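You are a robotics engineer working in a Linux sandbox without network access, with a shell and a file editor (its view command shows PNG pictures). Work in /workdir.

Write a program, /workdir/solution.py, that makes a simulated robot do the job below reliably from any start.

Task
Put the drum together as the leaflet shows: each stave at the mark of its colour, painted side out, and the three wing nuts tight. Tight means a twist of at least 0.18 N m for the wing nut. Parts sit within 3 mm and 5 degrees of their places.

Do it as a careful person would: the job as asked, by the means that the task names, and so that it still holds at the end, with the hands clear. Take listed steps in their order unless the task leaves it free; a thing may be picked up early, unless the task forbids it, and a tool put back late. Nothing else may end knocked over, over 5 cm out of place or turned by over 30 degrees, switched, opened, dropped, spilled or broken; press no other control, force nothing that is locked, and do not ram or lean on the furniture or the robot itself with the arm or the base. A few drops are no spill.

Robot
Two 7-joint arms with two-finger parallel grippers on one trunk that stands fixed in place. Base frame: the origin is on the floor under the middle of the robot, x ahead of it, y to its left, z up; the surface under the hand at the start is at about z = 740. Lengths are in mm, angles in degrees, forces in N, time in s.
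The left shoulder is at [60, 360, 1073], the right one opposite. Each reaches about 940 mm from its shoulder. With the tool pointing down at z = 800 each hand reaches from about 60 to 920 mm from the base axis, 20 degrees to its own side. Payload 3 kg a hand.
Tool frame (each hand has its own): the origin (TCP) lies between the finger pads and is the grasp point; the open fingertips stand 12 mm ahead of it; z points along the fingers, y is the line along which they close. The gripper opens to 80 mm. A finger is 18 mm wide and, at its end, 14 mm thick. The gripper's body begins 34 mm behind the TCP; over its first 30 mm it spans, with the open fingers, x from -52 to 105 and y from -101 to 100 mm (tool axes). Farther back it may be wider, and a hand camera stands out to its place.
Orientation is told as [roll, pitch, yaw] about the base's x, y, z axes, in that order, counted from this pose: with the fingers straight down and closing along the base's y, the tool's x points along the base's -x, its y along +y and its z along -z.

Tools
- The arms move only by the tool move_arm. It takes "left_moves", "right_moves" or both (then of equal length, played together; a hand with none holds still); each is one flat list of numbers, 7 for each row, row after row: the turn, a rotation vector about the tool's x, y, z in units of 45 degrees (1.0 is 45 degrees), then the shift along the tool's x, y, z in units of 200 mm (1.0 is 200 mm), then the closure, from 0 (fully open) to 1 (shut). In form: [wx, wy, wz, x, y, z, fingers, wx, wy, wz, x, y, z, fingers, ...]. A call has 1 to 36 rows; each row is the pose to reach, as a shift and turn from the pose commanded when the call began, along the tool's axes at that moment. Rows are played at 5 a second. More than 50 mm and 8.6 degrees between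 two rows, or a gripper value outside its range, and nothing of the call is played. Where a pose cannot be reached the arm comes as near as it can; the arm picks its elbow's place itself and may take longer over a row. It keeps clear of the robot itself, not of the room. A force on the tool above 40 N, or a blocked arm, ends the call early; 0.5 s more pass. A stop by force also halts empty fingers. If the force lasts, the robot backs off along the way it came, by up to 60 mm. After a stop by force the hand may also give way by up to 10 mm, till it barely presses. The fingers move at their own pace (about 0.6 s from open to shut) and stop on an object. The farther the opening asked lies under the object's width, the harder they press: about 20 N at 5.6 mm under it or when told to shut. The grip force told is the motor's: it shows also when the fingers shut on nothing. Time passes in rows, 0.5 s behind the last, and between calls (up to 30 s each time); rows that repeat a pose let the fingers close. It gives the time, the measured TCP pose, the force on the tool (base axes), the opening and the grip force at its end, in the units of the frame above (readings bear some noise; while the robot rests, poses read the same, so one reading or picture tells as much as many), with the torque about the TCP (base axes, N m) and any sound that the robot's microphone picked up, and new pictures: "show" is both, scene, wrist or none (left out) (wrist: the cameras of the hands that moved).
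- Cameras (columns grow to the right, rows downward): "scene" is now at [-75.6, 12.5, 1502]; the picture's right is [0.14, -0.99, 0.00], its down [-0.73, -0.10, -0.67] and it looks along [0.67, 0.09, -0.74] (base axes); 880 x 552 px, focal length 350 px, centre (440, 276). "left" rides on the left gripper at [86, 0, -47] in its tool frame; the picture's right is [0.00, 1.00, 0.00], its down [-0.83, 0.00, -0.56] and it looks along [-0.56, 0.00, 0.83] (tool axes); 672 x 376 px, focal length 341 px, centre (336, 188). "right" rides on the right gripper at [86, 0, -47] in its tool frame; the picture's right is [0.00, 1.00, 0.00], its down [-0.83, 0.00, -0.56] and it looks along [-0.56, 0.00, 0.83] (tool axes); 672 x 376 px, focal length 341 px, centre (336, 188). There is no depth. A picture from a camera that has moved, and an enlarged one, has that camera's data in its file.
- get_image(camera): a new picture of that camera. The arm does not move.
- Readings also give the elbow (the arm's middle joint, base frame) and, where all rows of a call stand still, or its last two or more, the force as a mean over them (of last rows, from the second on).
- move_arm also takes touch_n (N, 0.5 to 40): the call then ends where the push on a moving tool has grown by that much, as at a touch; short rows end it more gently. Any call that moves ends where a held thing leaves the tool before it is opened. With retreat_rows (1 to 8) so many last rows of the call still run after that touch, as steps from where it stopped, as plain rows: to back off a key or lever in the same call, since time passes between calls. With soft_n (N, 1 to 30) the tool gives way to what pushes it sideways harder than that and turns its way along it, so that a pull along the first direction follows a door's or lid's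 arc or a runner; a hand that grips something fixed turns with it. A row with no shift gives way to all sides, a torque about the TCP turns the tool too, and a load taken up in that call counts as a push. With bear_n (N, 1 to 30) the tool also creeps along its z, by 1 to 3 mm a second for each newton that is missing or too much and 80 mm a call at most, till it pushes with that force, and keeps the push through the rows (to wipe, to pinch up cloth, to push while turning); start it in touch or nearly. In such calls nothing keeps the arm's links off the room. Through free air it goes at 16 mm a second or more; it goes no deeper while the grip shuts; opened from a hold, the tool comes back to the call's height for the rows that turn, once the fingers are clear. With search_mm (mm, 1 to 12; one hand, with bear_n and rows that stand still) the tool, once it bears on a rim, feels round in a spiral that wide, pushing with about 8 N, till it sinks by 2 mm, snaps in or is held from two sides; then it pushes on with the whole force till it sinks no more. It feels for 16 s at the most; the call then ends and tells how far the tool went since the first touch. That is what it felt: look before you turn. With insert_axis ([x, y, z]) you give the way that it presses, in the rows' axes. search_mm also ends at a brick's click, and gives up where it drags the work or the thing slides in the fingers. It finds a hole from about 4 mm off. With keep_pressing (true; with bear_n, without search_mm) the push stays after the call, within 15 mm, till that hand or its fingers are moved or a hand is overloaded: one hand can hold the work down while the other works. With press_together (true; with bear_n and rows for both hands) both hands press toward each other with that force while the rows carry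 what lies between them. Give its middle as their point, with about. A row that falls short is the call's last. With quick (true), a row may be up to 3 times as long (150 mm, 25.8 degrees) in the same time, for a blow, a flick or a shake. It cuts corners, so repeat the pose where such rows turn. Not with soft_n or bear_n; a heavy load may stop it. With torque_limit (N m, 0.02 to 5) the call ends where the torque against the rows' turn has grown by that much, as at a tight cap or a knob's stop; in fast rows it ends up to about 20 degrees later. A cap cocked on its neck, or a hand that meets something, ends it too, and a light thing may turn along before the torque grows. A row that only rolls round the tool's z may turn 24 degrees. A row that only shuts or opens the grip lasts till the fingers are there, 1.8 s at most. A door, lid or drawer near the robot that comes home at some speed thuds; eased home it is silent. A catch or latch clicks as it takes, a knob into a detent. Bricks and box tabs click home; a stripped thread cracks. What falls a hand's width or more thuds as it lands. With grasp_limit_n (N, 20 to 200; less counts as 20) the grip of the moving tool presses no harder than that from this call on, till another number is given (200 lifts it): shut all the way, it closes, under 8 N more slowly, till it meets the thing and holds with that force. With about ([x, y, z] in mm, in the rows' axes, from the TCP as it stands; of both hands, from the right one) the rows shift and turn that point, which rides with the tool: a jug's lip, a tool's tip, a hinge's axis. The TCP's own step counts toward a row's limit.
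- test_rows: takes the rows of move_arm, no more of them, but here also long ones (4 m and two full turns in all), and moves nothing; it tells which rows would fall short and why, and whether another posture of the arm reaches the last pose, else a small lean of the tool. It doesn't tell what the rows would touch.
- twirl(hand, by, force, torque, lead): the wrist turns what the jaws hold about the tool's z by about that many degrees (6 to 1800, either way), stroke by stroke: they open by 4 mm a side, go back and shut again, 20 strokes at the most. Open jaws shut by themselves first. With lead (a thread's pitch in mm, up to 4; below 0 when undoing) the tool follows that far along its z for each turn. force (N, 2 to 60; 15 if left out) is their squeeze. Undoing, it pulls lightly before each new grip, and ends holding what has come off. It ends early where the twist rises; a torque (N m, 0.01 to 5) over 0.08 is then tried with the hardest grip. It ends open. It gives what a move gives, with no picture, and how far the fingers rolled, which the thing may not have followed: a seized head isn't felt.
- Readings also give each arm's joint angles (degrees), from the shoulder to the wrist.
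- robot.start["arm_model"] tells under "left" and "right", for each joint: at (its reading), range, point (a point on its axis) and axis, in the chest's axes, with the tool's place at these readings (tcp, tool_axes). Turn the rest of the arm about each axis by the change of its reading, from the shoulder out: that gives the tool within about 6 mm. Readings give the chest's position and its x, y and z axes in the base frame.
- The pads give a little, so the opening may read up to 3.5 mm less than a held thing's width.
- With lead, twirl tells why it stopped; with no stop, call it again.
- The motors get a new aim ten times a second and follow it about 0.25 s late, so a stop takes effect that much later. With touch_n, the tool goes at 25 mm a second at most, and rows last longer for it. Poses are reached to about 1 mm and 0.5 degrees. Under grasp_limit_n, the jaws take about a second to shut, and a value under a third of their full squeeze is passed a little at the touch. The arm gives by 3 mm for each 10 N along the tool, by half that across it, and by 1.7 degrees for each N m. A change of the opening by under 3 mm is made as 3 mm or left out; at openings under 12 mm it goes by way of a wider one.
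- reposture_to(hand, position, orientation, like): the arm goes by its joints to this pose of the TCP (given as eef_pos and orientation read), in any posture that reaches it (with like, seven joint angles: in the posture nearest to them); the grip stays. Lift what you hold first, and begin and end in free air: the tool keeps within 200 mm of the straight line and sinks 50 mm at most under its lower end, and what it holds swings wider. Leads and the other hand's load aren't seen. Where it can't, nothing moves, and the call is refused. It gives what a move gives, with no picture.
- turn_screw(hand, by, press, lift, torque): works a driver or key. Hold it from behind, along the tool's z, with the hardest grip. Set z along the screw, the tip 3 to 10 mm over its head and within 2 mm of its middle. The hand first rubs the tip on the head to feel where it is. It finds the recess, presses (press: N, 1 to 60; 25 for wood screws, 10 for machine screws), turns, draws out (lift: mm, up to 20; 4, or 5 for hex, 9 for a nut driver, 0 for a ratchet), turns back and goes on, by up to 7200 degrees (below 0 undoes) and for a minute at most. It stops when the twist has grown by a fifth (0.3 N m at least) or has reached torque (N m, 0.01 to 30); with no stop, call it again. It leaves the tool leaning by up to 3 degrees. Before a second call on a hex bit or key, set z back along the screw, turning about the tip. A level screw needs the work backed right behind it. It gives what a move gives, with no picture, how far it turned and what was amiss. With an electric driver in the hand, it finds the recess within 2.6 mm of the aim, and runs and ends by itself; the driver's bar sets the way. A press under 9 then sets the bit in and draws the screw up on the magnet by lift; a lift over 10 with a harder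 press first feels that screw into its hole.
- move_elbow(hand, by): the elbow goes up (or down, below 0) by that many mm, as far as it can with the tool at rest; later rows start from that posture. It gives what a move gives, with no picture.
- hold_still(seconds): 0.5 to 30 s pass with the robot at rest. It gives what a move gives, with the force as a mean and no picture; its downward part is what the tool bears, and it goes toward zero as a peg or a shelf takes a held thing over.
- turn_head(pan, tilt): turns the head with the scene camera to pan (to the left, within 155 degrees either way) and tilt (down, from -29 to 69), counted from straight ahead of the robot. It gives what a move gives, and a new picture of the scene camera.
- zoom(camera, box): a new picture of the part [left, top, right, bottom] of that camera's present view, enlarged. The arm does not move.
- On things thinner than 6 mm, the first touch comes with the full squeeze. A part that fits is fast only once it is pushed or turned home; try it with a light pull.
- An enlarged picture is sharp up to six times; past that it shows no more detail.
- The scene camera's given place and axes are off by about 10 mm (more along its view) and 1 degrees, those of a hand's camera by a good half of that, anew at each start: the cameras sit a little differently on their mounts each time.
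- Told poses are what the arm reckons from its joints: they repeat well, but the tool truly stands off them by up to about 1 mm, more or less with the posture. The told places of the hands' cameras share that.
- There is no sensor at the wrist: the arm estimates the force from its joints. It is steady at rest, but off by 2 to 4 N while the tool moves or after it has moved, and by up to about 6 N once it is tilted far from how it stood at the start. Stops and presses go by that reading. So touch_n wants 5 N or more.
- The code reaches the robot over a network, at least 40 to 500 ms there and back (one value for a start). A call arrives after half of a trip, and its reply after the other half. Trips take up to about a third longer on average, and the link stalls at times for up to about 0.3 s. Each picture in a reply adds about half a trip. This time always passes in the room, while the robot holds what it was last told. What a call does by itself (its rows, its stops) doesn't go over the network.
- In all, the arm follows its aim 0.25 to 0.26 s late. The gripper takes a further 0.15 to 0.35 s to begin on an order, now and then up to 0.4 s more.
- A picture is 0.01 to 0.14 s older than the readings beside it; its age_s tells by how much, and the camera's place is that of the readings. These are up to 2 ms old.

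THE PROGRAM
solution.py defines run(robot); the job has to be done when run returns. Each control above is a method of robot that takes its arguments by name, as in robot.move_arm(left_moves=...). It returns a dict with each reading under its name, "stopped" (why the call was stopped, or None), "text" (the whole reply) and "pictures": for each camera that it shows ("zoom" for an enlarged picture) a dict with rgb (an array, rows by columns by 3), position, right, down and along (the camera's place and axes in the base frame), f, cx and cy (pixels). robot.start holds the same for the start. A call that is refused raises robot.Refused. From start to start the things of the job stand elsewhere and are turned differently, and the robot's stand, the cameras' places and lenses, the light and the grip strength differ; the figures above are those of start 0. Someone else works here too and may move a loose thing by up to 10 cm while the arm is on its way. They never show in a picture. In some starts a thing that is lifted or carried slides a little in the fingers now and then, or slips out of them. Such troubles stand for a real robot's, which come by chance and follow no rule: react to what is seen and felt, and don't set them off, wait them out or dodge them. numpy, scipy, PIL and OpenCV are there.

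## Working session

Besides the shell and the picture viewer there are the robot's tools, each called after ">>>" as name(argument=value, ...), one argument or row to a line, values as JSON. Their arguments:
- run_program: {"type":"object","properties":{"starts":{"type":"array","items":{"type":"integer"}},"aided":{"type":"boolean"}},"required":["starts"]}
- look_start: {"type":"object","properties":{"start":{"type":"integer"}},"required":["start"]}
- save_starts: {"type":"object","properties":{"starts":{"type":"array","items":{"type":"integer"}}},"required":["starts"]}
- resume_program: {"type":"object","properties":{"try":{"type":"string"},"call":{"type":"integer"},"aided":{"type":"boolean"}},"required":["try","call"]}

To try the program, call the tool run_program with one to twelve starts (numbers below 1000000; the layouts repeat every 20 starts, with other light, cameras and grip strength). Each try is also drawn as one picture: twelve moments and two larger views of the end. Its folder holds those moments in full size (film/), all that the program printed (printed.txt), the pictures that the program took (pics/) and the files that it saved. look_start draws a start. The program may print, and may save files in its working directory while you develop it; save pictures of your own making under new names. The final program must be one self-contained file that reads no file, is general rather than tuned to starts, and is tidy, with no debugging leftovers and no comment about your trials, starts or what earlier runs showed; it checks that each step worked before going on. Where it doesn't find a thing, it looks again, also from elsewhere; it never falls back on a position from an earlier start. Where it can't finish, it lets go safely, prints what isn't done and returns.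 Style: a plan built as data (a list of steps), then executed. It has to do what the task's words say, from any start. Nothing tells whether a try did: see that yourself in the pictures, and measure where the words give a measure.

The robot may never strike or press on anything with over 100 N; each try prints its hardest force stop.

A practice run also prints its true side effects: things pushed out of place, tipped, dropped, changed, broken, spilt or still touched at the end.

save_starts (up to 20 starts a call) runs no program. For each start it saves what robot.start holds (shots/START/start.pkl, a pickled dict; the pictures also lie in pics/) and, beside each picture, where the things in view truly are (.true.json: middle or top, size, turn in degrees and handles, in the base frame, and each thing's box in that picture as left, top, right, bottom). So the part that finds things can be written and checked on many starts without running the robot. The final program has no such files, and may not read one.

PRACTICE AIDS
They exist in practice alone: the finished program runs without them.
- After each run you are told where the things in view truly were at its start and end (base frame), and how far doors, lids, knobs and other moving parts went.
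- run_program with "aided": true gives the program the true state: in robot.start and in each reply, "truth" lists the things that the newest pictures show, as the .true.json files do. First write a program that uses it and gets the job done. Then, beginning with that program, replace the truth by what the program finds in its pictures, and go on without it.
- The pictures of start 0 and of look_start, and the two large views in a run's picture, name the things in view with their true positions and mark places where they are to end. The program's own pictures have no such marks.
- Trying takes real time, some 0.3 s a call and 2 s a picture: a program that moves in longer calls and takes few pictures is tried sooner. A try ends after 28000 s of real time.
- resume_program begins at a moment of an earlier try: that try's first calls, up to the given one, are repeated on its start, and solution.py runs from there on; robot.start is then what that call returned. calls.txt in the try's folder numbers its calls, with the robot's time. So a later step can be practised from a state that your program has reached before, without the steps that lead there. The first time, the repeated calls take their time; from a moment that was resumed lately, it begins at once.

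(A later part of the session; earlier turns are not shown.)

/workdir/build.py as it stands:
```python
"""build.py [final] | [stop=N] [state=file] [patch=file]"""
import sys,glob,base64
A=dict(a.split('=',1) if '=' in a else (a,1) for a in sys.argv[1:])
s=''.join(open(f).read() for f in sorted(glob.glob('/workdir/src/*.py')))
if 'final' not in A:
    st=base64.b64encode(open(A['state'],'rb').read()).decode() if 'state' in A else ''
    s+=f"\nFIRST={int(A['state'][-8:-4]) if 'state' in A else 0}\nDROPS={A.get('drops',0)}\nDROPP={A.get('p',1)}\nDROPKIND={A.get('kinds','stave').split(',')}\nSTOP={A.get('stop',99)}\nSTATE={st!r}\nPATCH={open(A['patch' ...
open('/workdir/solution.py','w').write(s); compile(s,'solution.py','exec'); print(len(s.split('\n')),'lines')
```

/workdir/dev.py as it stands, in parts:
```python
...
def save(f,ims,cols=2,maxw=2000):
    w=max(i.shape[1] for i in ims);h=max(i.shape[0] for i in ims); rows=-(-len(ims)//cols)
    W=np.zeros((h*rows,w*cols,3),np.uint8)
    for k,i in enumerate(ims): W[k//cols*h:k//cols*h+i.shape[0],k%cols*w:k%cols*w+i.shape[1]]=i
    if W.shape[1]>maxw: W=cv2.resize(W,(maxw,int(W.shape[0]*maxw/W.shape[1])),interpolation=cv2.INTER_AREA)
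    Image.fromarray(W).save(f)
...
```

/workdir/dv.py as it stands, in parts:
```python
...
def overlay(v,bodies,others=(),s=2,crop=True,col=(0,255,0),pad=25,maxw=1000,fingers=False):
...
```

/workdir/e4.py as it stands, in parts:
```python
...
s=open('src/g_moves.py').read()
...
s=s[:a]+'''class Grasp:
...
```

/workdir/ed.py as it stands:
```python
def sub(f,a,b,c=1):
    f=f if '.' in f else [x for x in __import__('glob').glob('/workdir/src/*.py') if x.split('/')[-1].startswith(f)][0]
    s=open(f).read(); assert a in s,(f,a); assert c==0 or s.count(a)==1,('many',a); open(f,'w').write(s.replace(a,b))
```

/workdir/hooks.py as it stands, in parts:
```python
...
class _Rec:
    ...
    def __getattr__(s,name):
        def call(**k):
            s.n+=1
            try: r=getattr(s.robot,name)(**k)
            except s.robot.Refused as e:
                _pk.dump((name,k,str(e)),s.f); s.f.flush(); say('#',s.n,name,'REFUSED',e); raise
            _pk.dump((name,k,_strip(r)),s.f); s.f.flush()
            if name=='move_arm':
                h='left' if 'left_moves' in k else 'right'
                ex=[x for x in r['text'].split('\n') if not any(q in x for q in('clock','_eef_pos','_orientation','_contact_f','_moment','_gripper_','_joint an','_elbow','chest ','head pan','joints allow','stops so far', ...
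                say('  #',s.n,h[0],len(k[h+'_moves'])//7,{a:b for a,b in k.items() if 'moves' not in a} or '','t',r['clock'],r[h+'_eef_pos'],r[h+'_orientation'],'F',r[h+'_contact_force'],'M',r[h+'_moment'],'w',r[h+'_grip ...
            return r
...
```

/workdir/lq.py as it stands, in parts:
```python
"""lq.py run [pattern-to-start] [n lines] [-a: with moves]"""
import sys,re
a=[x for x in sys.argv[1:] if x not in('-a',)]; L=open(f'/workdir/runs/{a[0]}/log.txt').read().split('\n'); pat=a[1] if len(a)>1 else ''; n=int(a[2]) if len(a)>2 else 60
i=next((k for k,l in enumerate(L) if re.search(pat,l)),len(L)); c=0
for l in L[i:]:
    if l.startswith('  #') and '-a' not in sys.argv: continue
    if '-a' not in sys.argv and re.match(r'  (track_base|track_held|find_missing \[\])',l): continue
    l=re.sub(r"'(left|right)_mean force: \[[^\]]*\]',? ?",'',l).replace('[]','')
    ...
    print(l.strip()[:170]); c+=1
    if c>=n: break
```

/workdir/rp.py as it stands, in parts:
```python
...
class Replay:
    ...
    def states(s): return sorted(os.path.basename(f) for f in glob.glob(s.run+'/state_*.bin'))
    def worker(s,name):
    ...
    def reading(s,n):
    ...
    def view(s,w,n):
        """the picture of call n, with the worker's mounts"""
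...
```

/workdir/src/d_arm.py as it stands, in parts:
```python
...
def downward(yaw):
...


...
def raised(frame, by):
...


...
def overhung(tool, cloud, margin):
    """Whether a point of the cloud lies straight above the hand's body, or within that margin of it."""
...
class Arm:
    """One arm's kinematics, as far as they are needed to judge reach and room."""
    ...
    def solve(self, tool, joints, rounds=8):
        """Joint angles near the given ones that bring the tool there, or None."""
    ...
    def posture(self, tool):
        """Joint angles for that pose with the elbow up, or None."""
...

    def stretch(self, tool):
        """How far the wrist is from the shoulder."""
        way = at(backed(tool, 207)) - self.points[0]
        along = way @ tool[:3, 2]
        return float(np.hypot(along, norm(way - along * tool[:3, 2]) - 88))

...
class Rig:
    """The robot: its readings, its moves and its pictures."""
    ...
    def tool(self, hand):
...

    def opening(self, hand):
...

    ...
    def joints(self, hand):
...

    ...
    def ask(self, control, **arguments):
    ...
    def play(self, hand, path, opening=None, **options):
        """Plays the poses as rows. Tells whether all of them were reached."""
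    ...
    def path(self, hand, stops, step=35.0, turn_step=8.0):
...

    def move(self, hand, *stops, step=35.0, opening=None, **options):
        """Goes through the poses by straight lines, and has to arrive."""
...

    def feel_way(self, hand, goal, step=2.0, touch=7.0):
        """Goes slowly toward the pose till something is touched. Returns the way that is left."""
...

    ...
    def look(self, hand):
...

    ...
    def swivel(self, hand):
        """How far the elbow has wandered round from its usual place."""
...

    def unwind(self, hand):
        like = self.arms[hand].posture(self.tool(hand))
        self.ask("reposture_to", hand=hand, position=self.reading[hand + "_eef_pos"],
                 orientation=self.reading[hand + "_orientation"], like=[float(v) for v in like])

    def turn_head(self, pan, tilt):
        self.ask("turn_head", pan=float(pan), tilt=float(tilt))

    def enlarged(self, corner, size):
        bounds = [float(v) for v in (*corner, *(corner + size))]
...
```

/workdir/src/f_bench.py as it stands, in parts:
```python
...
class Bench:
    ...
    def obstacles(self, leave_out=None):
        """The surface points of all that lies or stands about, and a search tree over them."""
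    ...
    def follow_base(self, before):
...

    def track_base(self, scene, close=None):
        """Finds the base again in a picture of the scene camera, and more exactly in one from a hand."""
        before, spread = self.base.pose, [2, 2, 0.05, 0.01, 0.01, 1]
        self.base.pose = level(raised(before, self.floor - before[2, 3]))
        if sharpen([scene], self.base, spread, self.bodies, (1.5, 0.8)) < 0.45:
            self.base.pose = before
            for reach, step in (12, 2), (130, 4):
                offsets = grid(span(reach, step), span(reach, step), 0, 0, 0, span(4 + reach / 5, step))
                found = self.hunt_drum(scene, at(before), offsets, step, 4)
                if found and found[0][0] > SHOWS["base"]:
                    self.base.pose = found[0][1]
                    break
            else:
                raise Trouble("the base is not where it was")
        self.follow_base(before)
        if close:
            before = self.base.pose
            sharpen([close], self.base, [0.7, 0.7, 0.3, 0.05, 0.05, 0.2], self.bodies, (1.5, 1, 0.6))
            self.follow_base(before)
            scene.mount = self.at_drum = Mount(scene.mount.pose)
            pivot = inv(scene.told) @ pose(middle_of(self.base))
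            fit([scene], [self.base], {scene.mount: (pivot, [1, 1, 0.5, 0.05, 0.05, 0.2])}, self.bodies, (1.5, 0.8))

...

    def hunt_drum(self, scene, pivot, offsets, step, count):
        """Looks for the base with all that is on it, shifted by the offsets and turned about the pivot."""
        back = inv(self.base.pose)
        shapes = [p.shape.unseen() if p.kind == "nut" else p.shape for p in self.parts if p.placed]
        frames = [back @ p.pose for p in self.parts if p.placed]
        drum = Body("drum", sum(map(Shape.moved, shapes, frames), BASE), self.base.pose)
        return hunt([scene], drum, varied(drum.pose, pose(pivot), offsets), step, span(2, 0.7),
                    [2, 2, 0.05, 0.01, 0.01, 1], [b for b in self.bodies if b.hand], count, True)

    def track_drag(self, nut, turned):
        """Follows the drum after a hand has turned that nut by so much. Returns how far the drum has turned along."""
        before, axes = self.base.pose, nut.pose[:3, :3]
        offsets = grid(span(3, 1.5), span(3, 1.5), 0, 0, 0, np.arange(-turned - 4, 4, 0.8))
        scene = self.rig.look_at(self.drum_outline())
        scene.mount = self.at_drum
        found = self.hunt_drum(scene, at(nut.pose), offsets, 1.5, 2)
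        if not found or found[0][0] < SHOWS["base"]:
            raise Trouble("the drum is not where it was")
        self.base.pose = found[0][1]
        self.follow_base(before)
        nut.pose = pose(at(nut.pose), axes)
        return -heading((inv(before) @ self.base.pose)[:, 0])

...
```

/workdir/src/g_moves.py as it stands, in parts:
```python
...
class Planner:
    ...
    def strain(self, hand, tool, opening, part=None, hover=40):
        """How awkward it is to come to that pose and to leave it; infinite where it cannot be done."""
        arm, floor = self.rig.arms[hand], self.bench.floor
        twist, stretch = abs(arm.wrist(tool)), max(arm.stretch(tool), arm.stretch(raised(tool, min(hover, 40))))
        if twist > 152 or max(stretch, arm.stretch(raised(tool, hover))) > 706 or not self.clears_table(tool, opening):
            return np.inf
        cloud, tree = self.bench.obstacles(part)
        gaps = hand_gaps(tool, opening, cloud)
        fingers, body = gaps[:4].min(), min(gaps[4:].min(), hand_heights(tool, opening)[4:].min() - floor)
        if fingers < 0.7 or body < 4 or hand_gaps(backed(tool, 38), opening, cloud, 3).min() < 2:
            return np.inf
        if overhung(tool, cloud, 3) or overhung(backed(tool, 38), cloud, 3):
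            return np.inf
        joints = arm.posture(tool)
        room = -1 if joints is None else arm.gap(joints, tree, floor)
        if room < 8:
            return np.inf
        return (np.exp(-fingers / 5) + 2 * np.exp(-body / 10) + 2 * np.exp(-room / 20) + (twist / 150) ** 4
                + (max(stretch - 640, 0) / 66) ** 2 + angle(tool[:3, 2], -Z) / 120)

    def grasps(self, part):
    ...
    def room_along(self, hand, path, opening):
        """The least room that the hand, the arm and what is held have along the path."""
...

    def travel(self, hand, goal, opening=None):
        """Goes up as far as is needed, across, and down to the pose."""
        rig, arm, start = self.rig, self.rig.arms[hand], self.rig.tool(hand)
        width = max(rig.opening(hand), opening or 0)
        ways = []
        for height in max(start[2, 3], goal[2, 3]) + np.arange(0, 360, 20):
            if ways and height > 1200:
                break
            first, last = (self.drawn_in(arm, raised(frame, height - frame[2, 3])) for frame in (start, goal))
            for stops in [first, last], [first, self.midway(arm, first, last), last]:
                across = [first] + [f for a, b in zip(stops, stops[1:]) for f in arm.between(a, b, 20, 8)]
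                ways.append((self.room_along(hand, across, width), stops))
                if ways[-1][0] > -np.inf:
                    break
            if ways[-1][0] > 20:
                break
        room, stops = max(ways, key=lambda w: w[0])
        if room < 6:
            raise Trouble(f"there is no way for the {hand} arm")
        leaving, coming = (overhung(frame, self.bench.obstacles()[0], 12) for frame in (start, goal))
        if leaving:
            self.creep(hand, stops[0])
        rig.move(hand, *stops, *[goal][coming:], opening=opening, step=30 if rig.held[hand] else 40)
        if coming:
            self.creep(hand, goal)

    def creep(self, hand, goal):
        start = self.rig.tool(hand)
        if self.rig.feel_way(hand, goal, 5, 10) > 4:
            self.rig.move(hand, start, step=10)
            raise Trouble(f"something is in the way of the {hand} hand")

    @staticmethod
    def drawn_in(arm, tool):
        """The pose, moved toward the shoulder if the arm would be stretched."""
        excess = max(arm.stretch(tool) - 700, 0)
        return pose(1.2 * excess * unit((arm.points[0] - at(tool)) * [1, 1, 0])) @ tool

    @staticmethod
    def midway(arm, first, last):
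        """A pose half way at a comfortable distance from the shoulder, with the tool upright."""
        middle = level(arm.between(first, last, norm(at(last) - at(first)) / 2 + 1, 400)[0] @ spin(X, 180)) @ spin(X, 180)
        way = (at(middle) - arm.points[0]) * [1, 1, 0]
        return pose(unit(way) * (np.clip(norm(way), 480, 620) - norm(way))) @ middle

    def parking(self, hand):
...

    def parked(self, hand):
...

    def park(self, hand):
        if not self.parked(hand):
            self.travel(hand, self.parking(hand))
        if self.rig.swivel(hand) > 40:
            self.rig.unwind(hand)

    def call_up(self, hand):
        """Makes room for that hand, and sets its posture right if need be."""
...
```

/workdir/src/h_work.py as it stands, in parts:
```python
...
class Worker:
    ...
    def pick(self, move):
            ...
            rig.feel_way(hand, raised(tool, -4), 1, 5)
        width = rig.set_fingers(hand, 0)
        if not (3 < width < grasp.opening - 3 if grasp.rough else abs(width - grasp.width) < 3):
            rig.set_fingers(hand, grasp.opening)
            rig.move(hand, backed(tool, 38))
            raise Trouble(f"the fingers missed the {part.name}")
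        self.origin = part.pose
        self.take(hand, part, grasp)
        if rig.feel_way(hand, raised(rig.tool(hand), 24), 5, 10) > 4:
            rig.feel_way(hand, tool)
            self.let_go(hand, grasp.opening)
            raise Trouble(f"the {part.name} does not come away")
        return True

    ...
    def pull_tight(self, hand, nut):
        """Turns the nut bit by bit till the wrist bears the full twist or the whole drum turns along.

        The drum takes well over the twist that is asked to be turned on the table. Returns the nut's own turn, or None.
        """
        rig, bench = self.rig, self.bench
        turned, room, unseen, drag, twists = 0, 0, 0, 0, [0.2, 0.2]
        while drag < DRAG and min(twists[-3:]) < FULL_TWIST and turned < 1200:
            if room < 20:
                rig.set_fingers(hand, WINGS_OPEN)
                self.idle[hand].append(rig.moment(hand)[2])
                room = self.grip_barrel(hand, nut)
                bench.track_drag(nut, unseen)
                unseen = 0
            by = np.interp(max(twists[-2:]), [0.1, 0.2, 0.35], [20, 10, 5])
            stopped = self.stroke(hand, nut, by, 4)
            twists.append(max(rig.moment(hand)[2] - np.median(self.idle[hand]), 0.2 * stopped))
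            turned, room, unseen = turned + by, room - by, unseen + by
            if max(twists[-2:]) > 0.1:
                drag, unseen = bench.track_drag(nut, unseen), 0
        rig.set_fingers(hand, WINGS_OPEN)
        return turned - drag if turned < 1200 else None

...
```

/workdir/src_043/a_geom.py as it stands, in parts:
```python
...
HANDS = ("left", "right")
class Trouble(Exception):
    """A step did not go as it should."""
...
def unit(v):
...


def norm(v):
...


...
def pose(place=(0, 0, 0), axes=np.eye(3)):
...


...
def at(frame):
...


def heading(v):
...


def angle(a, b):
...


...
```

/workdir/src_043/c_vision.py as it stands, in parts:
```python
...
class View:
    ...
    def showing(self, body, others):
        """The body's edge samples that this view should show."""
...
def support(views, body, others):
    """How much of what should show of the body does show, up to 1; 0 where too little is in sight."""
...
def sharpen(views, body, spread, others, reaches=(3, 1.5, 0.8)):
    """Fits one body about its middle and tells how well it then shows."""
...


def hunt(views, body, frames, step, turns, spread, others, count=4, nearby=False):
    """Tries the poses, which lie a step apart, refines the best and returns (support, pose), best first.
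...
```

>>> run_program(
  starts=[136,125,137,138],
)

```text
start 136: the program ran to its end; ended at 844 s after 498 calls; force stops 0; side effects: none; picture: runs/047_start136/film.png
truly, at the start (base frame, mm): drum base middle [594.0, 55.0, 840.0], turned -90.0 degrees; red stave middle [619.0, 374.0, 814.0], turned -73.0 degrees; white stave middle [686.0, 314.0, 814.0], turned -73.0 degrees; blue stave middle [754.0, 253.0, 814.0], turned -73.0 degrees; red stave middle [710.0, 239.0, 814.0], turned -73.0 degrees; white stave middle [707.0, 402.0, 814.0], turned -73.0 degrees; blue stave middle [643.0, 300.0, 814.0], turned -73.0 degrees; red stave middle [730.0, 328.0, 814.0], turned -73.0 degrees; white stave middle [666.0, 226.0, 814.0], turned -73.0 degrees; blue stave middle [663.0, 388.0, 814.0], turned -73.0 degrees; bearing ring middle [418.0, -203.0, 750.0], turned 8.0 degrees; drum head middle [675.0, -150.0, 751.0], turned -90.0 degrees; tension hoop middle [494.0, 317.0, 748.0], turned -60.0 degrees; buffer middle [454.0, 52.0, 746.0], turned 152.0 degrees; buffer middle [559.0, -214.0, 746.0], turned -7.0 degrees; buffer middle [758.0, -14.0, 746.0], turned 81.0 degrees
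truly, at the end (base frame, mm): drum base middle [594.0, 55.0, 840.0], turned -90.0 degrees; red stave middle [612.0, 111.0, 820.0], turned 150.0 degrees; white stave middle [530.0, 14.0, 820.0], turned -51.0 degrees; blue stave middle [531.0, 97.0, 820.0], turned -130.0 degrees; red stave middle [515.0, 55.0, 820.0], turned -90.0 degrees; blue stave middle [569.0, -8.0, 820.0], turned -10.0 degrees; red stave middle [612.0, -1.0, 820.0], turned 29.0 degrees; white stave middle [569.0, 119.0, 820.0], turned -170.0 degrees; bearing ring middle [580.0, 54.0, 890.0], turned 82.0 degrees; drum head middle [580.0, 55.0, 905.0], turned -76.0 degrees; tension hoop middle [594.0, 56.0, 911.0], turned -90.0 degrees; buffer middle [425.0, -184.0, 746.0], turned -165.0 degrees; buffer middle [679.0, 54.0, 925.0], turned -9.0 degrees; buffer middle [758.0, -14.0, 746.0], turned 81.0 degrees; wing nut middle [661.0, -275.0, 748.0], turned -81.0 degrees; wing nut middle [729.0, -294.0, 748.0], turned -129.0 degrees
there is no way for the right arm
there is no way for the right arm
there is no way for the right arm
there is no way for the right arm
there is no way for the right arm
there is no way for the right arm
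n travel
    raise Trouble(f"there is no way for the {hand} arm")
<run_path>.Trouble: there is no way for the right arm

start 125: the program ran to its end; ended at 1870 s after 722 calls; force stops 0; side effects: none; picture: runs/047_start125/film.png
truly, at the start (base frame, mm): drum base middle [644.0, 5.0, 840.0], turned -90.0 degrees; red stave middle [714.0, 356.0, 814.0], turned -87.0 degrees; white stave middle [764.0, 281.0, 814.0], turned -87.0 degrees; blue stave middle [815.0, 205.0, 814.0], turned -87.0 degrees; red stave middle [769.0, 203.0, 814.0], turned -87.0 degrees; white stave middle [806.0, 361.0, 814.0], turned -87.0 degrees; blue stave middle [718.0, 278.0, 814.0], turned -87.0 degrees; red stave middle [810.0, 283.0, 814.0], turned -87.0 degrees; white stave middle [723.0, 200.0, 814.0], turned -87.0 degrees; blue stave middle [760.0, 359.0, 814.0], turned -87.0 degrees; bearing ring middle [525.0, -210.0, 750.0], turned -90.0 degrees; drum head middle [712.0, -200.0, 751.0], turned 1.0 degrees; tension hoop middle [544.0, 267.0, 748.0], turned -60.0 degrees; buffer middle [506.0, -331.0, 746.0], turned 77.0 degrees; buffer middle [583.0, -321.0, 746.0], turned -165.0 degrees; buffer middle [571.0, -361.0, 746.0], turned -162.0 degrees
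truly, at the end (base frame, mm): drum base middle [644.0, 7.0, 840.0], turned -90.0 degrees; white stave middle [581.0, -34.0, 820.0], turned -50.0 degrees; blue stave middle [619.0, -57.0, 820.0], turned -10.0 degrees; red stave middle [566.0, 7.0, 820.0], turned -90.0 degrees; blue stave middle [582.0, 48.0, 820.0], turned -130.0 degrees; white stave middle [620.0, 70.0, 820.0], turned -170.0 degrees; bearing ring middle [631.0, 6.0, 889.0], turned -135.0 degrees; drum head middle [633.0, 6.0, 905.0], turned 0.0 degrees; tension hoop middle [644.0, 6.0, 911.0], turned -90.0 degrees; buffer middle [581.0, 92.0, 925.0], turned 159.0 degrees; buffer middle [729.0, 7.0, 925.0], turned 110.0 degrees; buffer middle [581.0, -79.0, 925.0], turned -110.0 degrees; wing nut middle [730.0, 6.0, 948.0], turned -116.0 degrees; wing nut middle [581.0, 93.0, 948.0], turned -144.0 degrees; wing nut middle [915.0, -270.0, 748.0], turned -162.0 degrees; red lunch pot middle [496.0, 620.0, 767.0], turned -90.0 degrees
the base is not where it was
the nut does not come away
the nut is not to be found
the nut is not to be found
the nut is not to be found
the nut is not to be found
the nut is not to be found
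not done: ['nut', 'running down of the nuts', 'tightening of the nuts']

start 137: the program ran to its end; ended at 1709 s after 954 calls; force stops 0; side effects: none; picture: runs/047_start137/film.png
truly, at the start (base frame, mm): drum base middle [594.0, 55.0, 840.0], turned -90.0 degrees; red stave middle [647.0, 384.0, 814.0], turned -76.0 degrees; white stave middle [711.0, 320.0, 814.0], turned -76.0 degrees; blue stave middle [775.0, 256.0, 814.0], turned -76.0 degrees; red stave middle [731.0, 244.0, 814.0], turned -76.0 degrees; white stave middle [737.0, 407.0, 814.0], turned -76.0 degrees; blue stave middle [667.0, 308.0, 814.0], turned -76.0 degrees; red stave middle [756.0, 331.0, 814.0], turned -76.0 degrees; white stave middle [686.0, 233.0, 814.0], turned -76.0 degrees; blue stave middle [692.0, 395.0, 814.0], turned -76.0 degrees; bearing ring middle [458.0, -157.0, 750.0], turned -80.0 degrees; drum head middle [672.0, -160.0, 751.0], turned -87.0 degrees; tension hoop middle [494.0, 316.0, 748.0], turned -60.0 degrees; buffer middle [391.0, 5.0, 746.0], turned -178.0 degrees; buffer middle [394.0, 46.0, 746.0], turned 121.0 degrees; buffer middle [396.0, -312.0, 746.0], turned -49.0 degrees
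truly, at the end (base frame, mm): drum base middle [586.0, 46.0, 840.0], turned -126.0 degrees; white stave middle [511.0, 49.0, 820.0], turned -86.0 degrees; blue stave middle [529.0, 9.0, 820.0], turned -45.0 degrees; red stave middle [523.0, 92.0, 820.0], turned -126.0 degrees; blue stave middle [559.0, 117.0, 820.0], turned -167.0 degrees; red stave middle [569.0, -10.0, 820.0], turned -5.0 degrees; white stave middle [603.0, 112.0, 820.0], turned 154.0 degrees; bearing ring middle [575.0, 53.0, 889.0], turned -142.0 degrees; drum head middle [576.0, 54.0, 905.0], turned -109.0 degrees; tension hoop middle [586.0, 48.0, 911.0], turned -126.0 degrees; buffer middle [656.0, -2.0, 925.0], turned 176.0 degrees; buffer middle [485.0, 14.0, 925.0], turned 58.0 degrees; buffer middle [586.0, 153.0, 925.0], turned 1.0 degrees; wing nut middle [585.0, 153.0, 943.0], turned -80.0 degrees; wing nut middle [656.0, -3.0, 943.0], turned -62.0 degrees; wing nut middle [485.0, 13.0, 943.0], turned -96.0 degrees
not done: []

start 138: the program ran to its end; ended at 1538 s after 922 calls; force stops 0; side effects: none; picture: runs/047_start138/film.png
truly, at the start (base frame, mm): drum base middle [644.0, 105.0, 840.0], turned -90.0 degrees; red stave middle [657.0, 427.0, 814.0], turned -92.0 degrees; white stave middle [700.0, 347.0, 814.0], turned -92.0 degrees; blue stave middle [742.0, 267.0, 814.0], turned -92.0 degrees; red stave middle [696.0, 269.0, 814.0], turned -92.0 degrees; white stave middle [749.0, 423.0, 814.0], turned -92.0 degrees; blue stave middle [654.0, 349.0, 814.0], turned -92.0 degrees; red stave middle [746.0, 345.0, 814.0], turned -92.0 degrees; white stave middle [650.0, 271.0, 814.0], turned -92.0 degrees; blue stave middle [703.0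, 425.0, 814.0], turned -92.0 degrees; bearing ring middle [534.0, -101.0, 750.0], turned -87.0 degrees; drum head middle [725.0, -100.0, 751.0], turned -90.0 degrees; tension hoop middle [544.0, 367.0, 748.0], turned -60.0 degrees; buffer middle [535.0, -237.0, 746.0], turned -145.0 degrees; buffer middle [437.0, -247.0, 746.0], turned -148.0 degrees; buffer middle [486.0, -223.0, 746.0], turned 33.0 degrees
truly, at the end (base frame, mm): drum base middle [641.0, 136.0, 840.0], turned -126.0 degrees; white stave middle [566.0, 139.0, 820.0], turned -86.0 degrees; blue stave middle [584.0, 99.0, 820.0], turned -46.0 degrees; red stave middle [623.0, 80.0, 820.0], turned -6.0 degrees; blue stave middle [615.0, 207.0, 820.0], turned -166.0 degrees; red stave middle [578.0, 182.0, 820.0], turned -126.0 degrees; white stave middle [659.0, 202.0, 820.0], turned 153.0 degrees; bearing ring middle [631.0, 144.0, 889.0], turned -95.0 degrees; drum head middle [632.0, 144.0, 905.0], turned -172.0 degrees; tension hoop middle [641.0, 136.0, 911.0], turned -126.0 degrees; buffer middle [540.0, 105.0, 925.0], turned -157.0 degrees; buffer middle [641.0, 243.0, 925.0], turned 155.0 degrees; buffer middle [710.0, 86.0, 925.0], turned 84.0 degrees; wing nut middle [540.0, 104.0, 943.0], turned -111.0 degrees; wing nut middle [710.0, 85.0, 943.0], turned 143.0 degrees; wing nut middle [641.0, 242.0, 943.0], turned 84.0 degrees
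not done: []
```

```bash
cd /workdir && python t42.py 047; python lq.py 047_start136 "step 13" 12; python lq.py 047_start136 "step 13" 30 -a | tail -12; grep -n "TROUBLE\|== survey" runs/047_start125/log.txt | head -8
```

```text
047_start125 
047_start136 1:n1[0.6] 3:n11[-0.1 0.2 0.3] 7:n1[-0.6]
047_start137 
047_start138 1:n1[0.7] 7:n1[1.4]
== step 13 buffer call 481 t 799.5
first_move buffer [456 53 739 -0 -1 92] 2.13 right grasp [1 1 19 -17 -11 -62] ('stage' [425 -180 739 -0 -0 137]) (12.8s)
spot buffer 0.83 at [456.25 52.95 738.81] moved [-0.15 0.23 0.09] [-0.02 0 0] (0.1s)
first_move buffer [425 -180 739 -0 -0 137] 0.64 right grasp [-0 -0 14 0 0 -77] seat (2.4s)
!! TROUBLE there is no way for the right arm
== survey call 498 t 844.2
!! TROUBLE there is no way for the right arm
== survey call 498 t 844.2
!! TROUBLE there is no way for the right arm
== survey call 498 t 844.2
!! TROUBLE there is no way for the right arm
== survey call 498 t 844.2
# 498 r 5 t 844.2 [418.5 -190.1 796] [-4.5 -17.3 73.9] F [0.7 1.5 0.1] w 28.2 0
first_move buffer [425 -180 739 -0 -0 137] 0.64 right grasp [-0 -0 14 0 0 -77] seat (2.4s)
!! TROUBLE there is no way for the right arm
== survey call 498 t 844.2
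!! TROUBLE there is no way for the right arm
== survey call 498 t 844.2
!! TROUBLE there is no way for the right arm
== survey call 498 t 844.2
!! TROUBLE there is no way for the right arm
== survey call 498 t 844.2
!! TROUBLE there is no way for the right arm
== survey call 498 t 844.2
463:!! TROUBLE the base is not where it was
464:== survey call 438 t 953.5
523:!! TROUBLE the nut does not come away
524:== survey call 491 t 1081.6
592:!! TROUBLE the nut is not to be found
593:== survey call 532 t 1220.7
669:!! TROUBLE the nut is not to be found
670:== survey call 579 t 1382.2
```

```bash
cd /workdir && python lq.py 047_start136 "# 490 " 10 -a; grep "# 498 " runs/047_start136/log.txt | cut -c1-400; python - <<'EOF'
import pickle
from rp import *
R=Replay('047_start136'); print(R.reading(498)['right_joint angles'], R.reading(490)['right_joint angles']); w=R.worker('99_0498'); a=w.rig.arms['right']; print(a.limits); print(a.posture(w.rig.tool('right')))
t=w.rig.tool('right'); j=w.rig.joints('right')
for h in (0,20,60,100,200,300): print(h,a.solve(raised(t,h),j,20), w.planner.room_along('right',[raised(t,h)],30))
EOF
sed -n 450,463p runs/047_start125/log.txt | cut -c1-200; for r in 047_start136 047_start125 047_start137 047_start138; do awk '/== step/{if(n)printf "%s ",n; n=0} /track_base/{n++} /== step 15/{exit}' runs/$r/log.txt; echo; done
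```

```text
# 490 r 5 {T10} t 832.1 [455.1 53.9 782.2] [-9 -17.7 29.9] F [0.1 0 0.8] w 19 27.2
# 491 r 1 {T10} t 832.9 [455.2 54.3 784.2] [-9 -17.7 29.9] F [0.4 0.4 0.7] w 19 27.4
# 492 r 11 t 835.7 [422.9 -180 784.2] [-9.1 -18 74.9] F [1.1 0.9 0.9] w 19 27
track_held 0.78 [0.69] moved [-0.65 0.47 -0.82 4.05 -0.51 -1.27] (0.2s)
# 494 r 5 {T7.0} t 837.6 [424.1 -180.1 765.4] [-4.9 -17.5 73.5] F [0.8 0.1 2] w 19 27.2
# 495 r 11 {T5} t 840.4 [424 -180.7 758.8] [-4.5 -17.2 73.4] F [0.5 0.3 1.3] w 19 26.9 ["TOUCH@11's line as far along as the tool got"]
# 496 r 2 t 841.4 [423.9 -180.6 759.6] [-4.5 -17.2 73.4] F [1.3 0.5 0.5] w 19 26.9
# 497 r 2 t 842.6 [423.9 -180.6 759.6] [-4.5 -17.3 73.9] F [0.9 1.1 0.2] w 28.2 0.1
# 498 r 5 t 844.2 [418.5 -190.1 796] [-4.5 -17.3 73.9] F [0.7 1.5 0.1] w 28.2 0
first_move buffer [425 -180 739 -0 -0 137] 0.64 right grasp [-0 -0 14 0 0 -77] seat (2.4s)
  # 498 r 5  t 844.2 [418.5, -190.1, 796.0] [-4.5, -17.3, 73.9] F [0.7, 1.5, 0.1] M [-0.13, 0.16, 0.14] w 28.2 0.0 
[23.8, 22.4, -17.7, 150.1, -81.4, -20.6, 17.8] [69.5, 33.9, -22.6, 128.5, -21.3, 7.0, 44.2]
[[-164.  -99. -164.    6. -164.  -33. -209.]
 [ 164.   99.  164.  174.  164.  179.  119.]]
[  12.93   16.48   20.63  148.86   97.92    2.31 -138.81]
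0 [ 23.82  22.36 -17.72 150.17 -81.32 -20.68  17.67] 32.9609475807779
20 [ 22.42  19.52 -16.62 146.54 -99.08 -19.69  35.65] 45.0
60 [  32.47   15.23  -24.9   141.25 -121.72  -23.64   61.9 ] 45.0
100 [  43.25   10.93  -33.78  137.98 -135.16  -27.94   78.19] 45.0
200 None -inf
300 None -inf
  first_move nut [ 470. -225.  740.    0.   -0.  -71.] 0.56 left grasp [ 0. -0. 19. -0. -0.  0.] seat  (0.4s)
  # 426 r 25  t 916.2 [379.5, -600.9, 1099.8] [0.3, -0.2, 0.0] F [0.5, 2.0, -1.9] M [-0.21, 0.04, -0.02] w 54.2 0.0 
  # 427 l 31  t 923.5 [470.2, -225.0, 795.9] [-0.1, -0.1, -71.3] F [-1.9, 1.2, 0.0] M [-0.1, -0.03, -0.08] w 54.2 0.0 
  spot nut 0.79 at [ 467.55 -218.28  739.27] moved [-2.45  6.72 -0.31] [-0.5  -0.24 -0.07] (0.1s)
  first_move nut [ 468. -218.  739.    0.    0.  -72.] 0.56 left grasp [ 0.  0. 19.  0. -0.  0.] seat  (0.4s)
  # 429 l 31  t 931.9 [381.7, 599.8, 1102.2] [0.3, 0.0, -0.3] F [-2.2, 2.1, -0.5] M [-0.14, -0.26, -0.16] w 54.2 0.0 
  # 430 l 31  t 939.0 [469.4, -218.9, 798.3] [0.1, -0.2, -71.4] F [-2.9, 2.4, 0.9] M [-0.27, -0.18, -0.14] w 54.2 0.0 
  spot nut 0.8 at [ 467.78 -218.49  739.07] moved [ 0.22 -0.21 -0.2 ] [-0.3  -0.58  0.19] (0.1s)
  # 432 l 2  t 941.1 [468.5, -218.0, 784.5] [0.1, -0.3, -71.4] F [-2.8, 1.9, -1.6] M [-0.25, -0.23, -0.18] w 54.2 0.0 
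  # 433 l 7 {'touch_n': 7.0} t 943.5 [467.7, -218.3, 757.9] [-0.1, 0.2, -71.4] F [-2.4, 1.1, -0.1] M [-0.04, -0.02, -0.1] w 54.2 0.1 
  # 434 l 2  t 945.8 [467.5, -218.4, 757.9] [-0.1, 0.2, -71.4] F [-2.2, 1.1, 0.0] M [-0.03, -0.01, -0.11] w 39.2 28.7 
  # 435 l 5 {'touch_n': 10} t 947.7 [467.9, -218.9, 781.7] [-0.1, 0.2, -71.4] F [-2.1, 3.0, -0.7] M [-0.25, -0.16, -0.14] w 39.2 29.1 
  # 436 l 24  t 953.5 [581.7, 91.5, 984.2] [0.1, 0.1, 44.5] F [-0.9, 1.2, 0.3] M [-0.03, -0.07, -0.08] w 39.2 28.9 
!! TROUBLE the base is not where it was
2 4 2 24 2 2 2 4 2 2 2 2 2 
2 2 2 2 2 2 2 2 2 2 2 2 4 2 2 
2 2 2 2 2 2 2 2 2 2 2 2 2 2 2 
2 4 2 2 2 2 2 4 2 2 2 2 2 2 2 
```

```bash
cd /workdir && cat > t51.py <<'EOF'
from rp import *
import rp; rp._LOG=open('/dev/null','w')
for run in sorted(glob.glob('runs/04[37]_start*')):
    R=Replay(run[5:]); J=[(c[2][h+'_joint angles'][5],i+1) for i,c in enumerate(R.calls) if c[0]=='move_arm' and not isinstance(c[2],str) for h in HANDS]
    print(run[5:],min(J),end='; ')
R=Replay('047_start125'); w=R.worker('99_0438'); b=w.bench
c=R.view(w,437); s=R.view(w,438)
print(support([s],b.base,b.bodies),len(s.showing(b.base,b.bodies)),support([c],b.base,b.bodies))
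Image.fromarray(np.hstack([cv2.resize(overlay(v,[b.base],b.bodies,crop=False),(640,400)) for v in (s,c)])).save('v/a.png')
EOF
python t51.py; python lq.py 047_start125 "TROUBLE the base" 60 | grep -v "spot\|review" | head -20; python lq.py 047_start125 "# 48[3-9] " 9 -a
```

```text
043_start121 (-18.5, 422); 043_start125 (-1.0, 428); 043_start126 (-7.1, 569); 043_start131 (-20.6, 559); 043_start135 (-16.4, 366); 043_start136 (-8.9, 473); 047_start125 (-19.0, 380); 047_start136 (-28.9, 492); 047_start137 (-2.5, 416); 047_start138 (6.1, 405); 0.04431824772446244 54 0.615747803135922
!! TROUBLE the base is not where it was
== survey call 438 t 953.5
track_rack [763.17 280.36 739.26 -0.49 -0.22 93.21] [764.27 280.54 739.14 0.07 0.06 93.35] (0.7s)
survey ++++++++++++++++---- (1.9s)
== step 16 nut call 456 t 998.6
first_move nut [468 -218 740 0 -0 -71] 0.66 right grasp [0 0 19 0 0 180] seat (0.3s)
== step 17 nut call 480 t 1048.8
first_move nut [918 -286 748 -82 61 81] 5.09 right grasp [-7 1 10 -85 -37 36] ('stage' [456 -223 748 -13 90 13]) (3.9s)
!! TROUBLE the nut does not come away
== survey call 491 t 1081.6
track_rack [763.17 280.36 739.26 -0.49 -0.22 93.21] [763.17 280.36 739.26 -0.49 -0.22 93.21] (0.7s)
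find_missing [('nut' None)] (2.2s)
find_missing [('nut' None)] (3.9s)
find_missing [('nut' None)] (3.0s)
find_missing [('nut' None)] (4.2s)
find_missing [('nut' None)] (5.7s)
find_missing [('nut' None)] (1.2s)
find_missing [('nut' None)] (1.8s)
# 484 r 2 t 1066.5 [896.6 -283.2 775.2] [-0.3 43 -163.9] F [-0.4 -0.5 -1.6] w 42.3 0
# 485 r 7 {T7.0} t 1068.9 [913.5 -278.5 756.3] [0.1 43.1 -163.4] F [-0.4 -1.1 0.7] w 42.3 0.1
# 486 r 5 {T5} t 1070.8 [913.3 -278.4 755.3] [0 43.2 -163.4] F [0.3 -0.2 3.6] w 42 0.1 ["TOUCH@4's line as far along as the tool got"]
# 487 r 2 t 1072.7 [914.1 -279.4 759.8] [0.2 43.4 -162.8] F [0.5 -2.8 3.8] w 10.8 29.3
# 488 r 5 {T10} t 1074.6 [912.9 -278.6 779] [0 43.1 -162.9] F [0.3 0.9 -3.9] w 10.8 28.9
# 489 r 12 {T7.0} t 1077.9 [914.1 -277.8 759.6] [0 43 -163.4] F [0.5 0.3 0.1] w 10.8 28.8 ["TOUCH@12's line as far along as the tool got"]
# 490 r 2 t 1079.7 [914.1 -277.7 759.6] [0.1 43.1 -163.3] F [0.7 0.9 -0.1] w 41.6 0.2
# 491 r 5 t 1081.6 [888.2 -285.3 786.9] [0.1 43.1 -163.3] F [0.5 -0.6 -2.4] w 41.6 0.1
!! TROUBLE the nut does not come away
```

View /workdir/v/a.png

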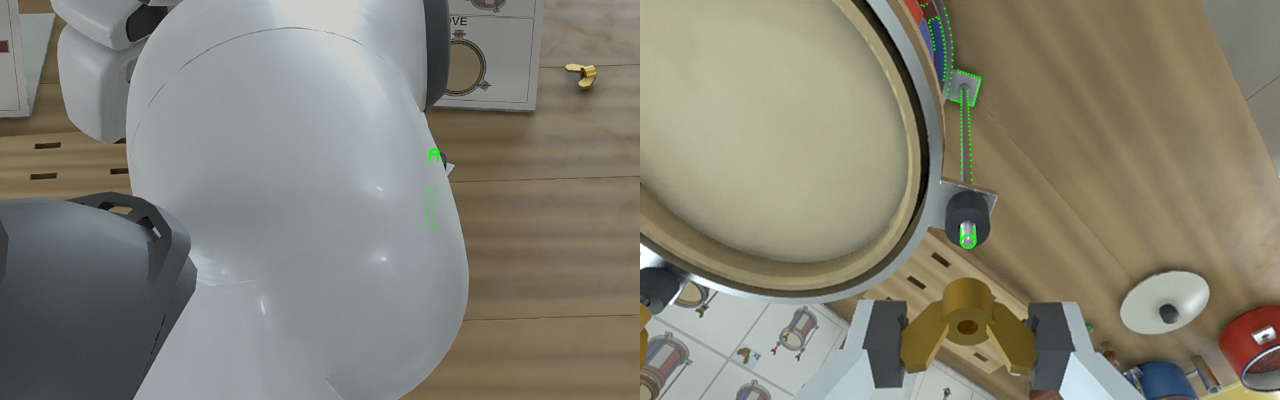

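```bash
cd /workdir && cat > p1.py <<'EOF'
rig=w.rig; h='right'; t=rig.tool(h)
for z in 100,200,300:
    print(rig.play(h,rig.path(h,[raised(t,z)])),rig.joints(h),at(rig.tool(h)))
print(rig.play(h,rig.path(h,[w.planner.parking(h)])),rig.joints(h),at(rig.tool(h)),rig.reading['text'][-300:])
raise SystemExit
EOF
python build.py state=runs/047_start136/state_99_0498.bin patch=p1.py
```

```text
2343 lines
```

>>> resume_program(
  try="runs/047_start136",
  call=498,
)

```text
start 136: the program ran to its end; ended at 850 s after 4 calls; force stops 0; side effects: none; picture: runs/048_start136/film.png
truly, at the start (base frame, mm): drum base middle [594.0, 55.0, 840.0], turned -90.0 degrees; red stave middle [619.0, 374.0, 814.0], turned -73.0 degrees; white stave middle [686.0, 314.0, 814.0], turned -73.0 degrees; blue stave middle [754.0, 253.0, 814.0], turned -73.0 degrees; red stave middle [710.0, 239.0, 814.0], turned -73.0 degrees; white stave middle [707.0, 402.0, 814.0], turned -73.0 degrees; blue stave middle [643.0, 300.0, 814.0], turned -73.0 degrees; red stave middle [730.0, 328.0, 814.0], turned -73.0 degrees; white stave middle [666.0, 226.0, 814.0], turned -73.0 degrees; blue stave middle [663.0, 388.0, 814.0], turned -73.0 degrees; bearing ring middle [418.0, -203.0, 750.0], turned 8.0 degrees; drum head middle [675.0, -150.0, 751.0], turned -90.0 degrees; tension hoop middle [494.0, 317.0, 748.0], turned -60.0 degrees; buffer middle [454.0, 52.0, 746.0], turned 152.0 degrees; buffer middle [559.0, -214.0, 746.0], turned -7.0 degrees; buffer middle [758.0, -14.0, 746.0], turned 81.0 degrees
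truly, at the end (base frame, mm): drum base middle [594.0, 55.0, 840.0], turned -90.0 degrees; red stave middle [612.0, 111.0, 820.0], turned 150.0 degrees; white stave middle [530.0, 14.0, 820.0], turned -51.0 degrees; blue stave middle [531.0, 97.0, 820.0], turned -130.0 degrees; red stave middle [515.0, 55.0, 820.0], turned -90.0 degrees; blue stave middle [569.0, -8.0, 820.0], turned -10.0 degrees; red stave middle [612.0, -1.0, 820.0], turned 29.0 degrees; white stave middle [569.0, 119.0, 820.0], turned -170.0 degrees; bearing ring middle [580.0, 54.0, 890.0], turned 82.0 degrees; drum head middle [580.0, 55.0, 905.0], turned -76.0 degrees; tension hoop middle [594.0, 56.0, 911.0], turned -90.0 degrees; buffer middle [425.0, -184.0, 746.0], turned -165.0 degrees; buffer middle [679.0, 54.0, 925.0], turned -9.0 degrees; buffer middle [758.0, -14.0, 746.0], turned 81.0 degrees; wing nut middle [661.0, -275.0, 748.0], turned -81.0 degrees; wing nut middle [729.0, -294.0, 748.0], turned -129.0 degrees
True [  45.8   11.1  -36.7  138.5 -133.5  -28.1   76.7] [ 418.2 -191.   895.5]
False [  41.2    4.6  -28.   133.7 -151.8  -32.6   98.1] [ 418.2 -190.   946.1]
False [  28.5    3.9  -14.4  133.2 -154.6  -32.6  101. ] [ 418.2 -189.8  949.5]
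False [ -41.4    4.    55.7  133.5 -164.1  -32.8  111.8] [ 415.8 -210.5  955.4] row 1 (row 1: joint 5, 6 at its end (1 is at the shoulder); short by 12.0 mm and 2.0 degrees)
right joints allow a turn about the tool's z of: [10.0, -320.0]
chest position: [0.0, -0.0, 1073.0]
chest axes: [[1.0, -0.0001, 0.0], [0.0001, 1.0, 0.0001], [0.0, -0.0001, 1.0]]
head pan, tilt: [10.8, 50.3]
```

```bash
cd /workdir && cat > t51.py <<'EOF'
from rp import *
import rp; rp._LOG=open('/dev/null','w')
for run in sorted(glob.glob('runs/04[37]_start*'))+sorted(glob.glob('runs/039_start*')):
    try: R=Replay(run[5:]); arms={h:Arm(h,R.start) for h in HANDS}
    except Exception as e: continue
    rig=Rig(R); last=-9; out=[]
    for i,c in enumerate(R.calls):
        if c[0]=='move_arm' and not isinstance(c[2],str):
            h='left' if 'left_moves' in c[1] else 'right'; j=c[2][h+'_joint angles']
            if j[5]<8:
                if i>last+6:
                    rig.reading=c[2]; p=arms[h].posture(rig.tool(h)); out.append(f"{i+1}{h[0]} {np.round(j)[[2,4,5]].astype(int).tolist()} {None if p is None else p.round()[[2,4,5]].astype(int).tolist()}".replace(', ',' '))
                last=i
    print(run[5:],' | '.join(out))
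EOF
python t51.py; cat > t52.py <<'EOF'
from rp import *
import rp; rp._LOG=open('/dev/null','w')
for run in '047_start125','047_start138':
    R=Replay(run); out=[]
    for st in R.states():
        if st[6:8]=='99': continue
        w=R.worker(st[6:13]); n=R.n; k=next((i for i in range(n,len(R.calls)) if R.calls[i][0]=='zoom'),None)
        if k is None: continue
        s=R.view(w,k+1); b=w.bench; out.append((int(st[6:8]),len(s.showing(b.base,b.bodies)),round(support([s],b.base,b.bodies),2)))
    print(out)
EOF
python t52.py
```

```text
043_start121 310l [7 -7 6] [2 -1 6] | 333r [3 -4 6] [0 1 6] | 418r [-30 -34 -16] [-25 -22 -16] | 464r [2 23 7] [11 0 6]
043_start125 300r [8 51 2] [17 25 -1] | 425r [-14 -79 1] [-30 -42 -7]
043_start126 450l [6 -8 8] [-3 2 8] | 566r [-18 -26 -6] [-18 -30 -5] | 607r [0 -6 2] [0 -6 3]
043_start131 387r [-35 -38 -15] [-39 -56 -15] | 490r [-35 -50 -6] [-28 -69 -1] | 535r [13 -23 -18] [18 -13 -18] | 559r [22 6 -21] [10 -14 -21] | 581r [59 25 -5] [42 81 9]
043_start135 324l [4 -14 6] [6 -20 7] | 363r [23 48 -9] [3 -7 -9]
043_start136 290r [1 -2 7] [-1 4 7] | 334l [11 -20 8] [7 -14 7] | 470r [5 48 -7] [0 -7 -8]
047_start125 296r [7 52 2] [18 26 -1] | 377r [-40 59 -19] [0 -109 41] | 412r [-13 -49 1] [-19 -29 -2] | 482r [17 -15 -2] [23 -44 2]
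047_start136 484r [-24 -22 7] [-9 -48 13]
047_start137 284l [-2 5 7] [0 1 7] | 325r [4 -7 6] [0 -1 5] | 413r [55 -1 2] [28 72 17] | 462r [7 -20 7] [5 -14 7]
047_start138 299l [5 -14 7] [7 -19 7] | 405l [-3 8 6] [6 -18 7]
039_start21 
039_start22 641r [10 -9 4] [8 0 4]
039_start23 355l [0 2 7] [3 -7 7]
039_start24 300l [-5 11 7] [-3 7 7]
039_start25 377r [8 51 2] [18 21 -1] | 540r [-10 -83 3] [-31 -38 -8]
039_start26 
039_start28 
039_start35 282l [5 -16 7] [1 -2 7]
[(0, 1214, 0.72), (1, 1067, 0.71), (2, 1063, 0.61), (3, 1008, 0.65), (4, 962, 0.5), (5, 872, 0.57), (6, 820, 0.52), (7, 720, 0.67), (8, 677, 0.54), (9, 492, 0.64), (10, 578, 0.48), (11, 577, 0.41), (12, 609, 0.52), (13, 527, 0.61), (14, 542, 0.56), (15, 549, 0.55), (16, 54, 0.04), (16, 509, 0.68), (17, 0, 0.0), (17, 0, 0.0), (17, 0, 0.0), (17, 0, 0.0), (17, 0, 0.0)]
[(0, 1204, 0.68), (1, 1076, 0.71), (2, 1057, 0.61), (3, 1004, 0.63), (4, 972, 0.62), (5, 834, 0.58), (6, 780, 0.54), (7, 743, 0.65), (8, 663, 0.54), (9, 477, 0.68), (10, 475, 0.5), (11, 559, 0.39), (12, 591, 0.48), (13, 531, 0.51), (14, 511, 0.58), (15, 531, 0.52), (16, 440, 0.56), (17, 451, 0.66), (18, 411, 0.67), (19, 417, 0.73)]
```

```bash
cd /workdir && cat > e2.py <<'EOF'
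from ed import sub
sub('g_','''                + (max(stretch - 640, 0) / 66) ** 2 + angle(tool[:3, 2], -Z) / 120)
''','''                + (max(stretch - 640, 0) / 66) ** 2 + angle(tool[:3, 2], -Z) / 120 + 0.8 * arm.overbent(joints))
''')
sub('d_','''    def stretch(self, tool):''','''    @staticmethod
    def overbent(joints):
        """Whether the wrist is bent past straight, from where it may come back the wrong way round."""
        return joints[5] * np.cos(np.radians(joints[4])) < 1

    def stretch(self, tool):''')
sub('d_','''    def unwind(self, hand):
        like = self.arms[hand].posture(self.tool(hand))
        self.ask("reposture_to", hand=hand, position=self.reading[hand + "_eef_pos"],
                 orientation=self.reading[hand + "_orientation"], like=[float(v) for v in like])
''','''    def unwind(self, hand):
        """Lifts the hand as far as it goes, and brings the arm by its joints to its usual posture, high up."""
        arm, start = self.arms[hand], self.tool(hand)
        self.play(hand, self.path(hand, [raised(start, max(1100 - start[2, 3], 0))], 20))
        way = (at(start) - arm.points[0]) * [1, 1, 0]
        goal = pose(arm.points[0] * [1, 1, 0] + unit(way) * np.clip(norm(way), 420, 600) + 1130 * Z, downward(heading(way)))
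        self.ask("reposture_to", hand=hand, position=at(goal).tolist(), orientation=[0.0, 0.0, heading(way)],
                 like=arm.posture(goal).tolist())
''')
sub('g_','''    def travel(self, hand, goal, opening=None):
        """Goes up as far as is needed, across, and down to the pose."""
        rig, arm, start = self.rig, self.rig.arms[hand], self.rig.tool(hand)
        width = max(rig.opening(hand), opening or 0)
        ways = []
''','''    def way(self, hand, goal, width):
        """The stops of a way that goes up as far as is needed and across to over the goal, or None."""
        arm, start, ways = self.rig.arms[hand], self.rig.tool(hand), []
''')
sub('g_','''        if room < 6:
            raise Trouble(f"there is no way for the {hand} arm")
        leaving, coming = (overhung(frame, self.bench.obstacles()[0], 12) for frame in (start, goal))
''','''        return stops if room > 6 else None

    def travel(self, hand, goal, opening=None):
        """Goes up, across, and down to the pose, slowly where the hand passes close to something."""
        rig, width = self.rig, max(self.rig.opening(hand), opening or 0)
        stops = self.way(hand, goal, width)
        if not stops and (rig.joints(hand)[5] < 0 or rig.swivel(hand) > 40):
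            rig.unwind(hand)
            stops = self.way(hand, goal, width)
        if not stops:
            raise Trouble(f"there is no way for the {hand} arm")
        leaving, coming = (overhung(frame, self.bench.obstacles()[0], 12) for frame in (rig.tool(hand), goal))
''')
sub('g_','''        if not self.parked(hand):
            self.travel(hand, self.parking(hand))
        if self.rig.swivel(hand) > 40:
            self.rig.unwind(hand)
''','''        if not self.parked(hand):
            self.travel(hand, self.parking(hand))
        if self.rig.swivel(hand) > 40:
            self.rig.unwind(hand)
            self.rig.move(hand, self.parking(hand))
''')
sub('h_','''        if rig.feel_way(hand, raised(rig.tool(hand), 24), 5, 10) > 4:''','''        if rig.feel_way(hand, raised(rig.tool(hand), 24), 5, 14) > 8:''')
# blocked scene view
sub('f_','''        """Finds the base again in a picture of the scene camera, and more exactly in one from a hand."""
        before, spread = self.base.pose, [2, 2, 0.05, 0.01, 0.01, 1]
''','''        """Finds the base again in a picture of the scene camera, unless an arm is in its way, and more exactly in one from a hand."""
        before, spread = self.base.pose, [2, 2, 0.05, 0.01, 0.01, 1]
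        first = close if close and self.blocked(scene) else scene
''')
sub('f_','''        if sharpen([scene], self.base, spread, self.bodies, (1.5, 0.8)) < 0.45:''','''        if sharpen([first], self.base, spread, self.bodies, (1.5, 0.8)) < 0.45:''')
sub('f_','''self.hunt_drum(scene, at(before), offsets, step, 4)''','''self.hunt_drum(first, at(before), offsets, step, 4)''')
sub('f_','''            self.follow_base(before)
            scene.mount = self.at_drum''','''            self.follow_base(before)
        if close and first is scene:
            scene.mount = self.at_drum''')
sub('f_','''    def track_base(self, scene, close=None):''','''    def blocked(self, scene):
        return len(scene.showing(self.base, self.bodies)) < 200

    def track_base(self, scene, close=None):''')
sub('f_','''    def hunt_drum(self, scene, pivot''','''    def hunt_drum(self, view, pivot''')
sub('f_','''        return hunt([scene], drum,''','''        return hunt([view], drum,''')
sub('f_','''    def track_drag(self, nut, turned):
        """Follows the drum after a hand has turned''','''    def track_drag(self, hand, nut, turned):
        """Follows the drum after the hand has turned''')
sub('f_','''        found = self.hunt_drum(scene, at(nut.pose), offsets, 1.5, 2)''','''        found = self.hunt_drum(self.rig.look(hand) if self.blocked(scene) else scene, at(nut.pose), offsets, 1.5, 2)''')
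sub('h_','track_drag(nut,','track_drag(hand, nut,',0)
EOF
python e2.py; python build.py state=runs/047_start136/state_99_0498.bin stop=14
```

```text
2365 lines
```

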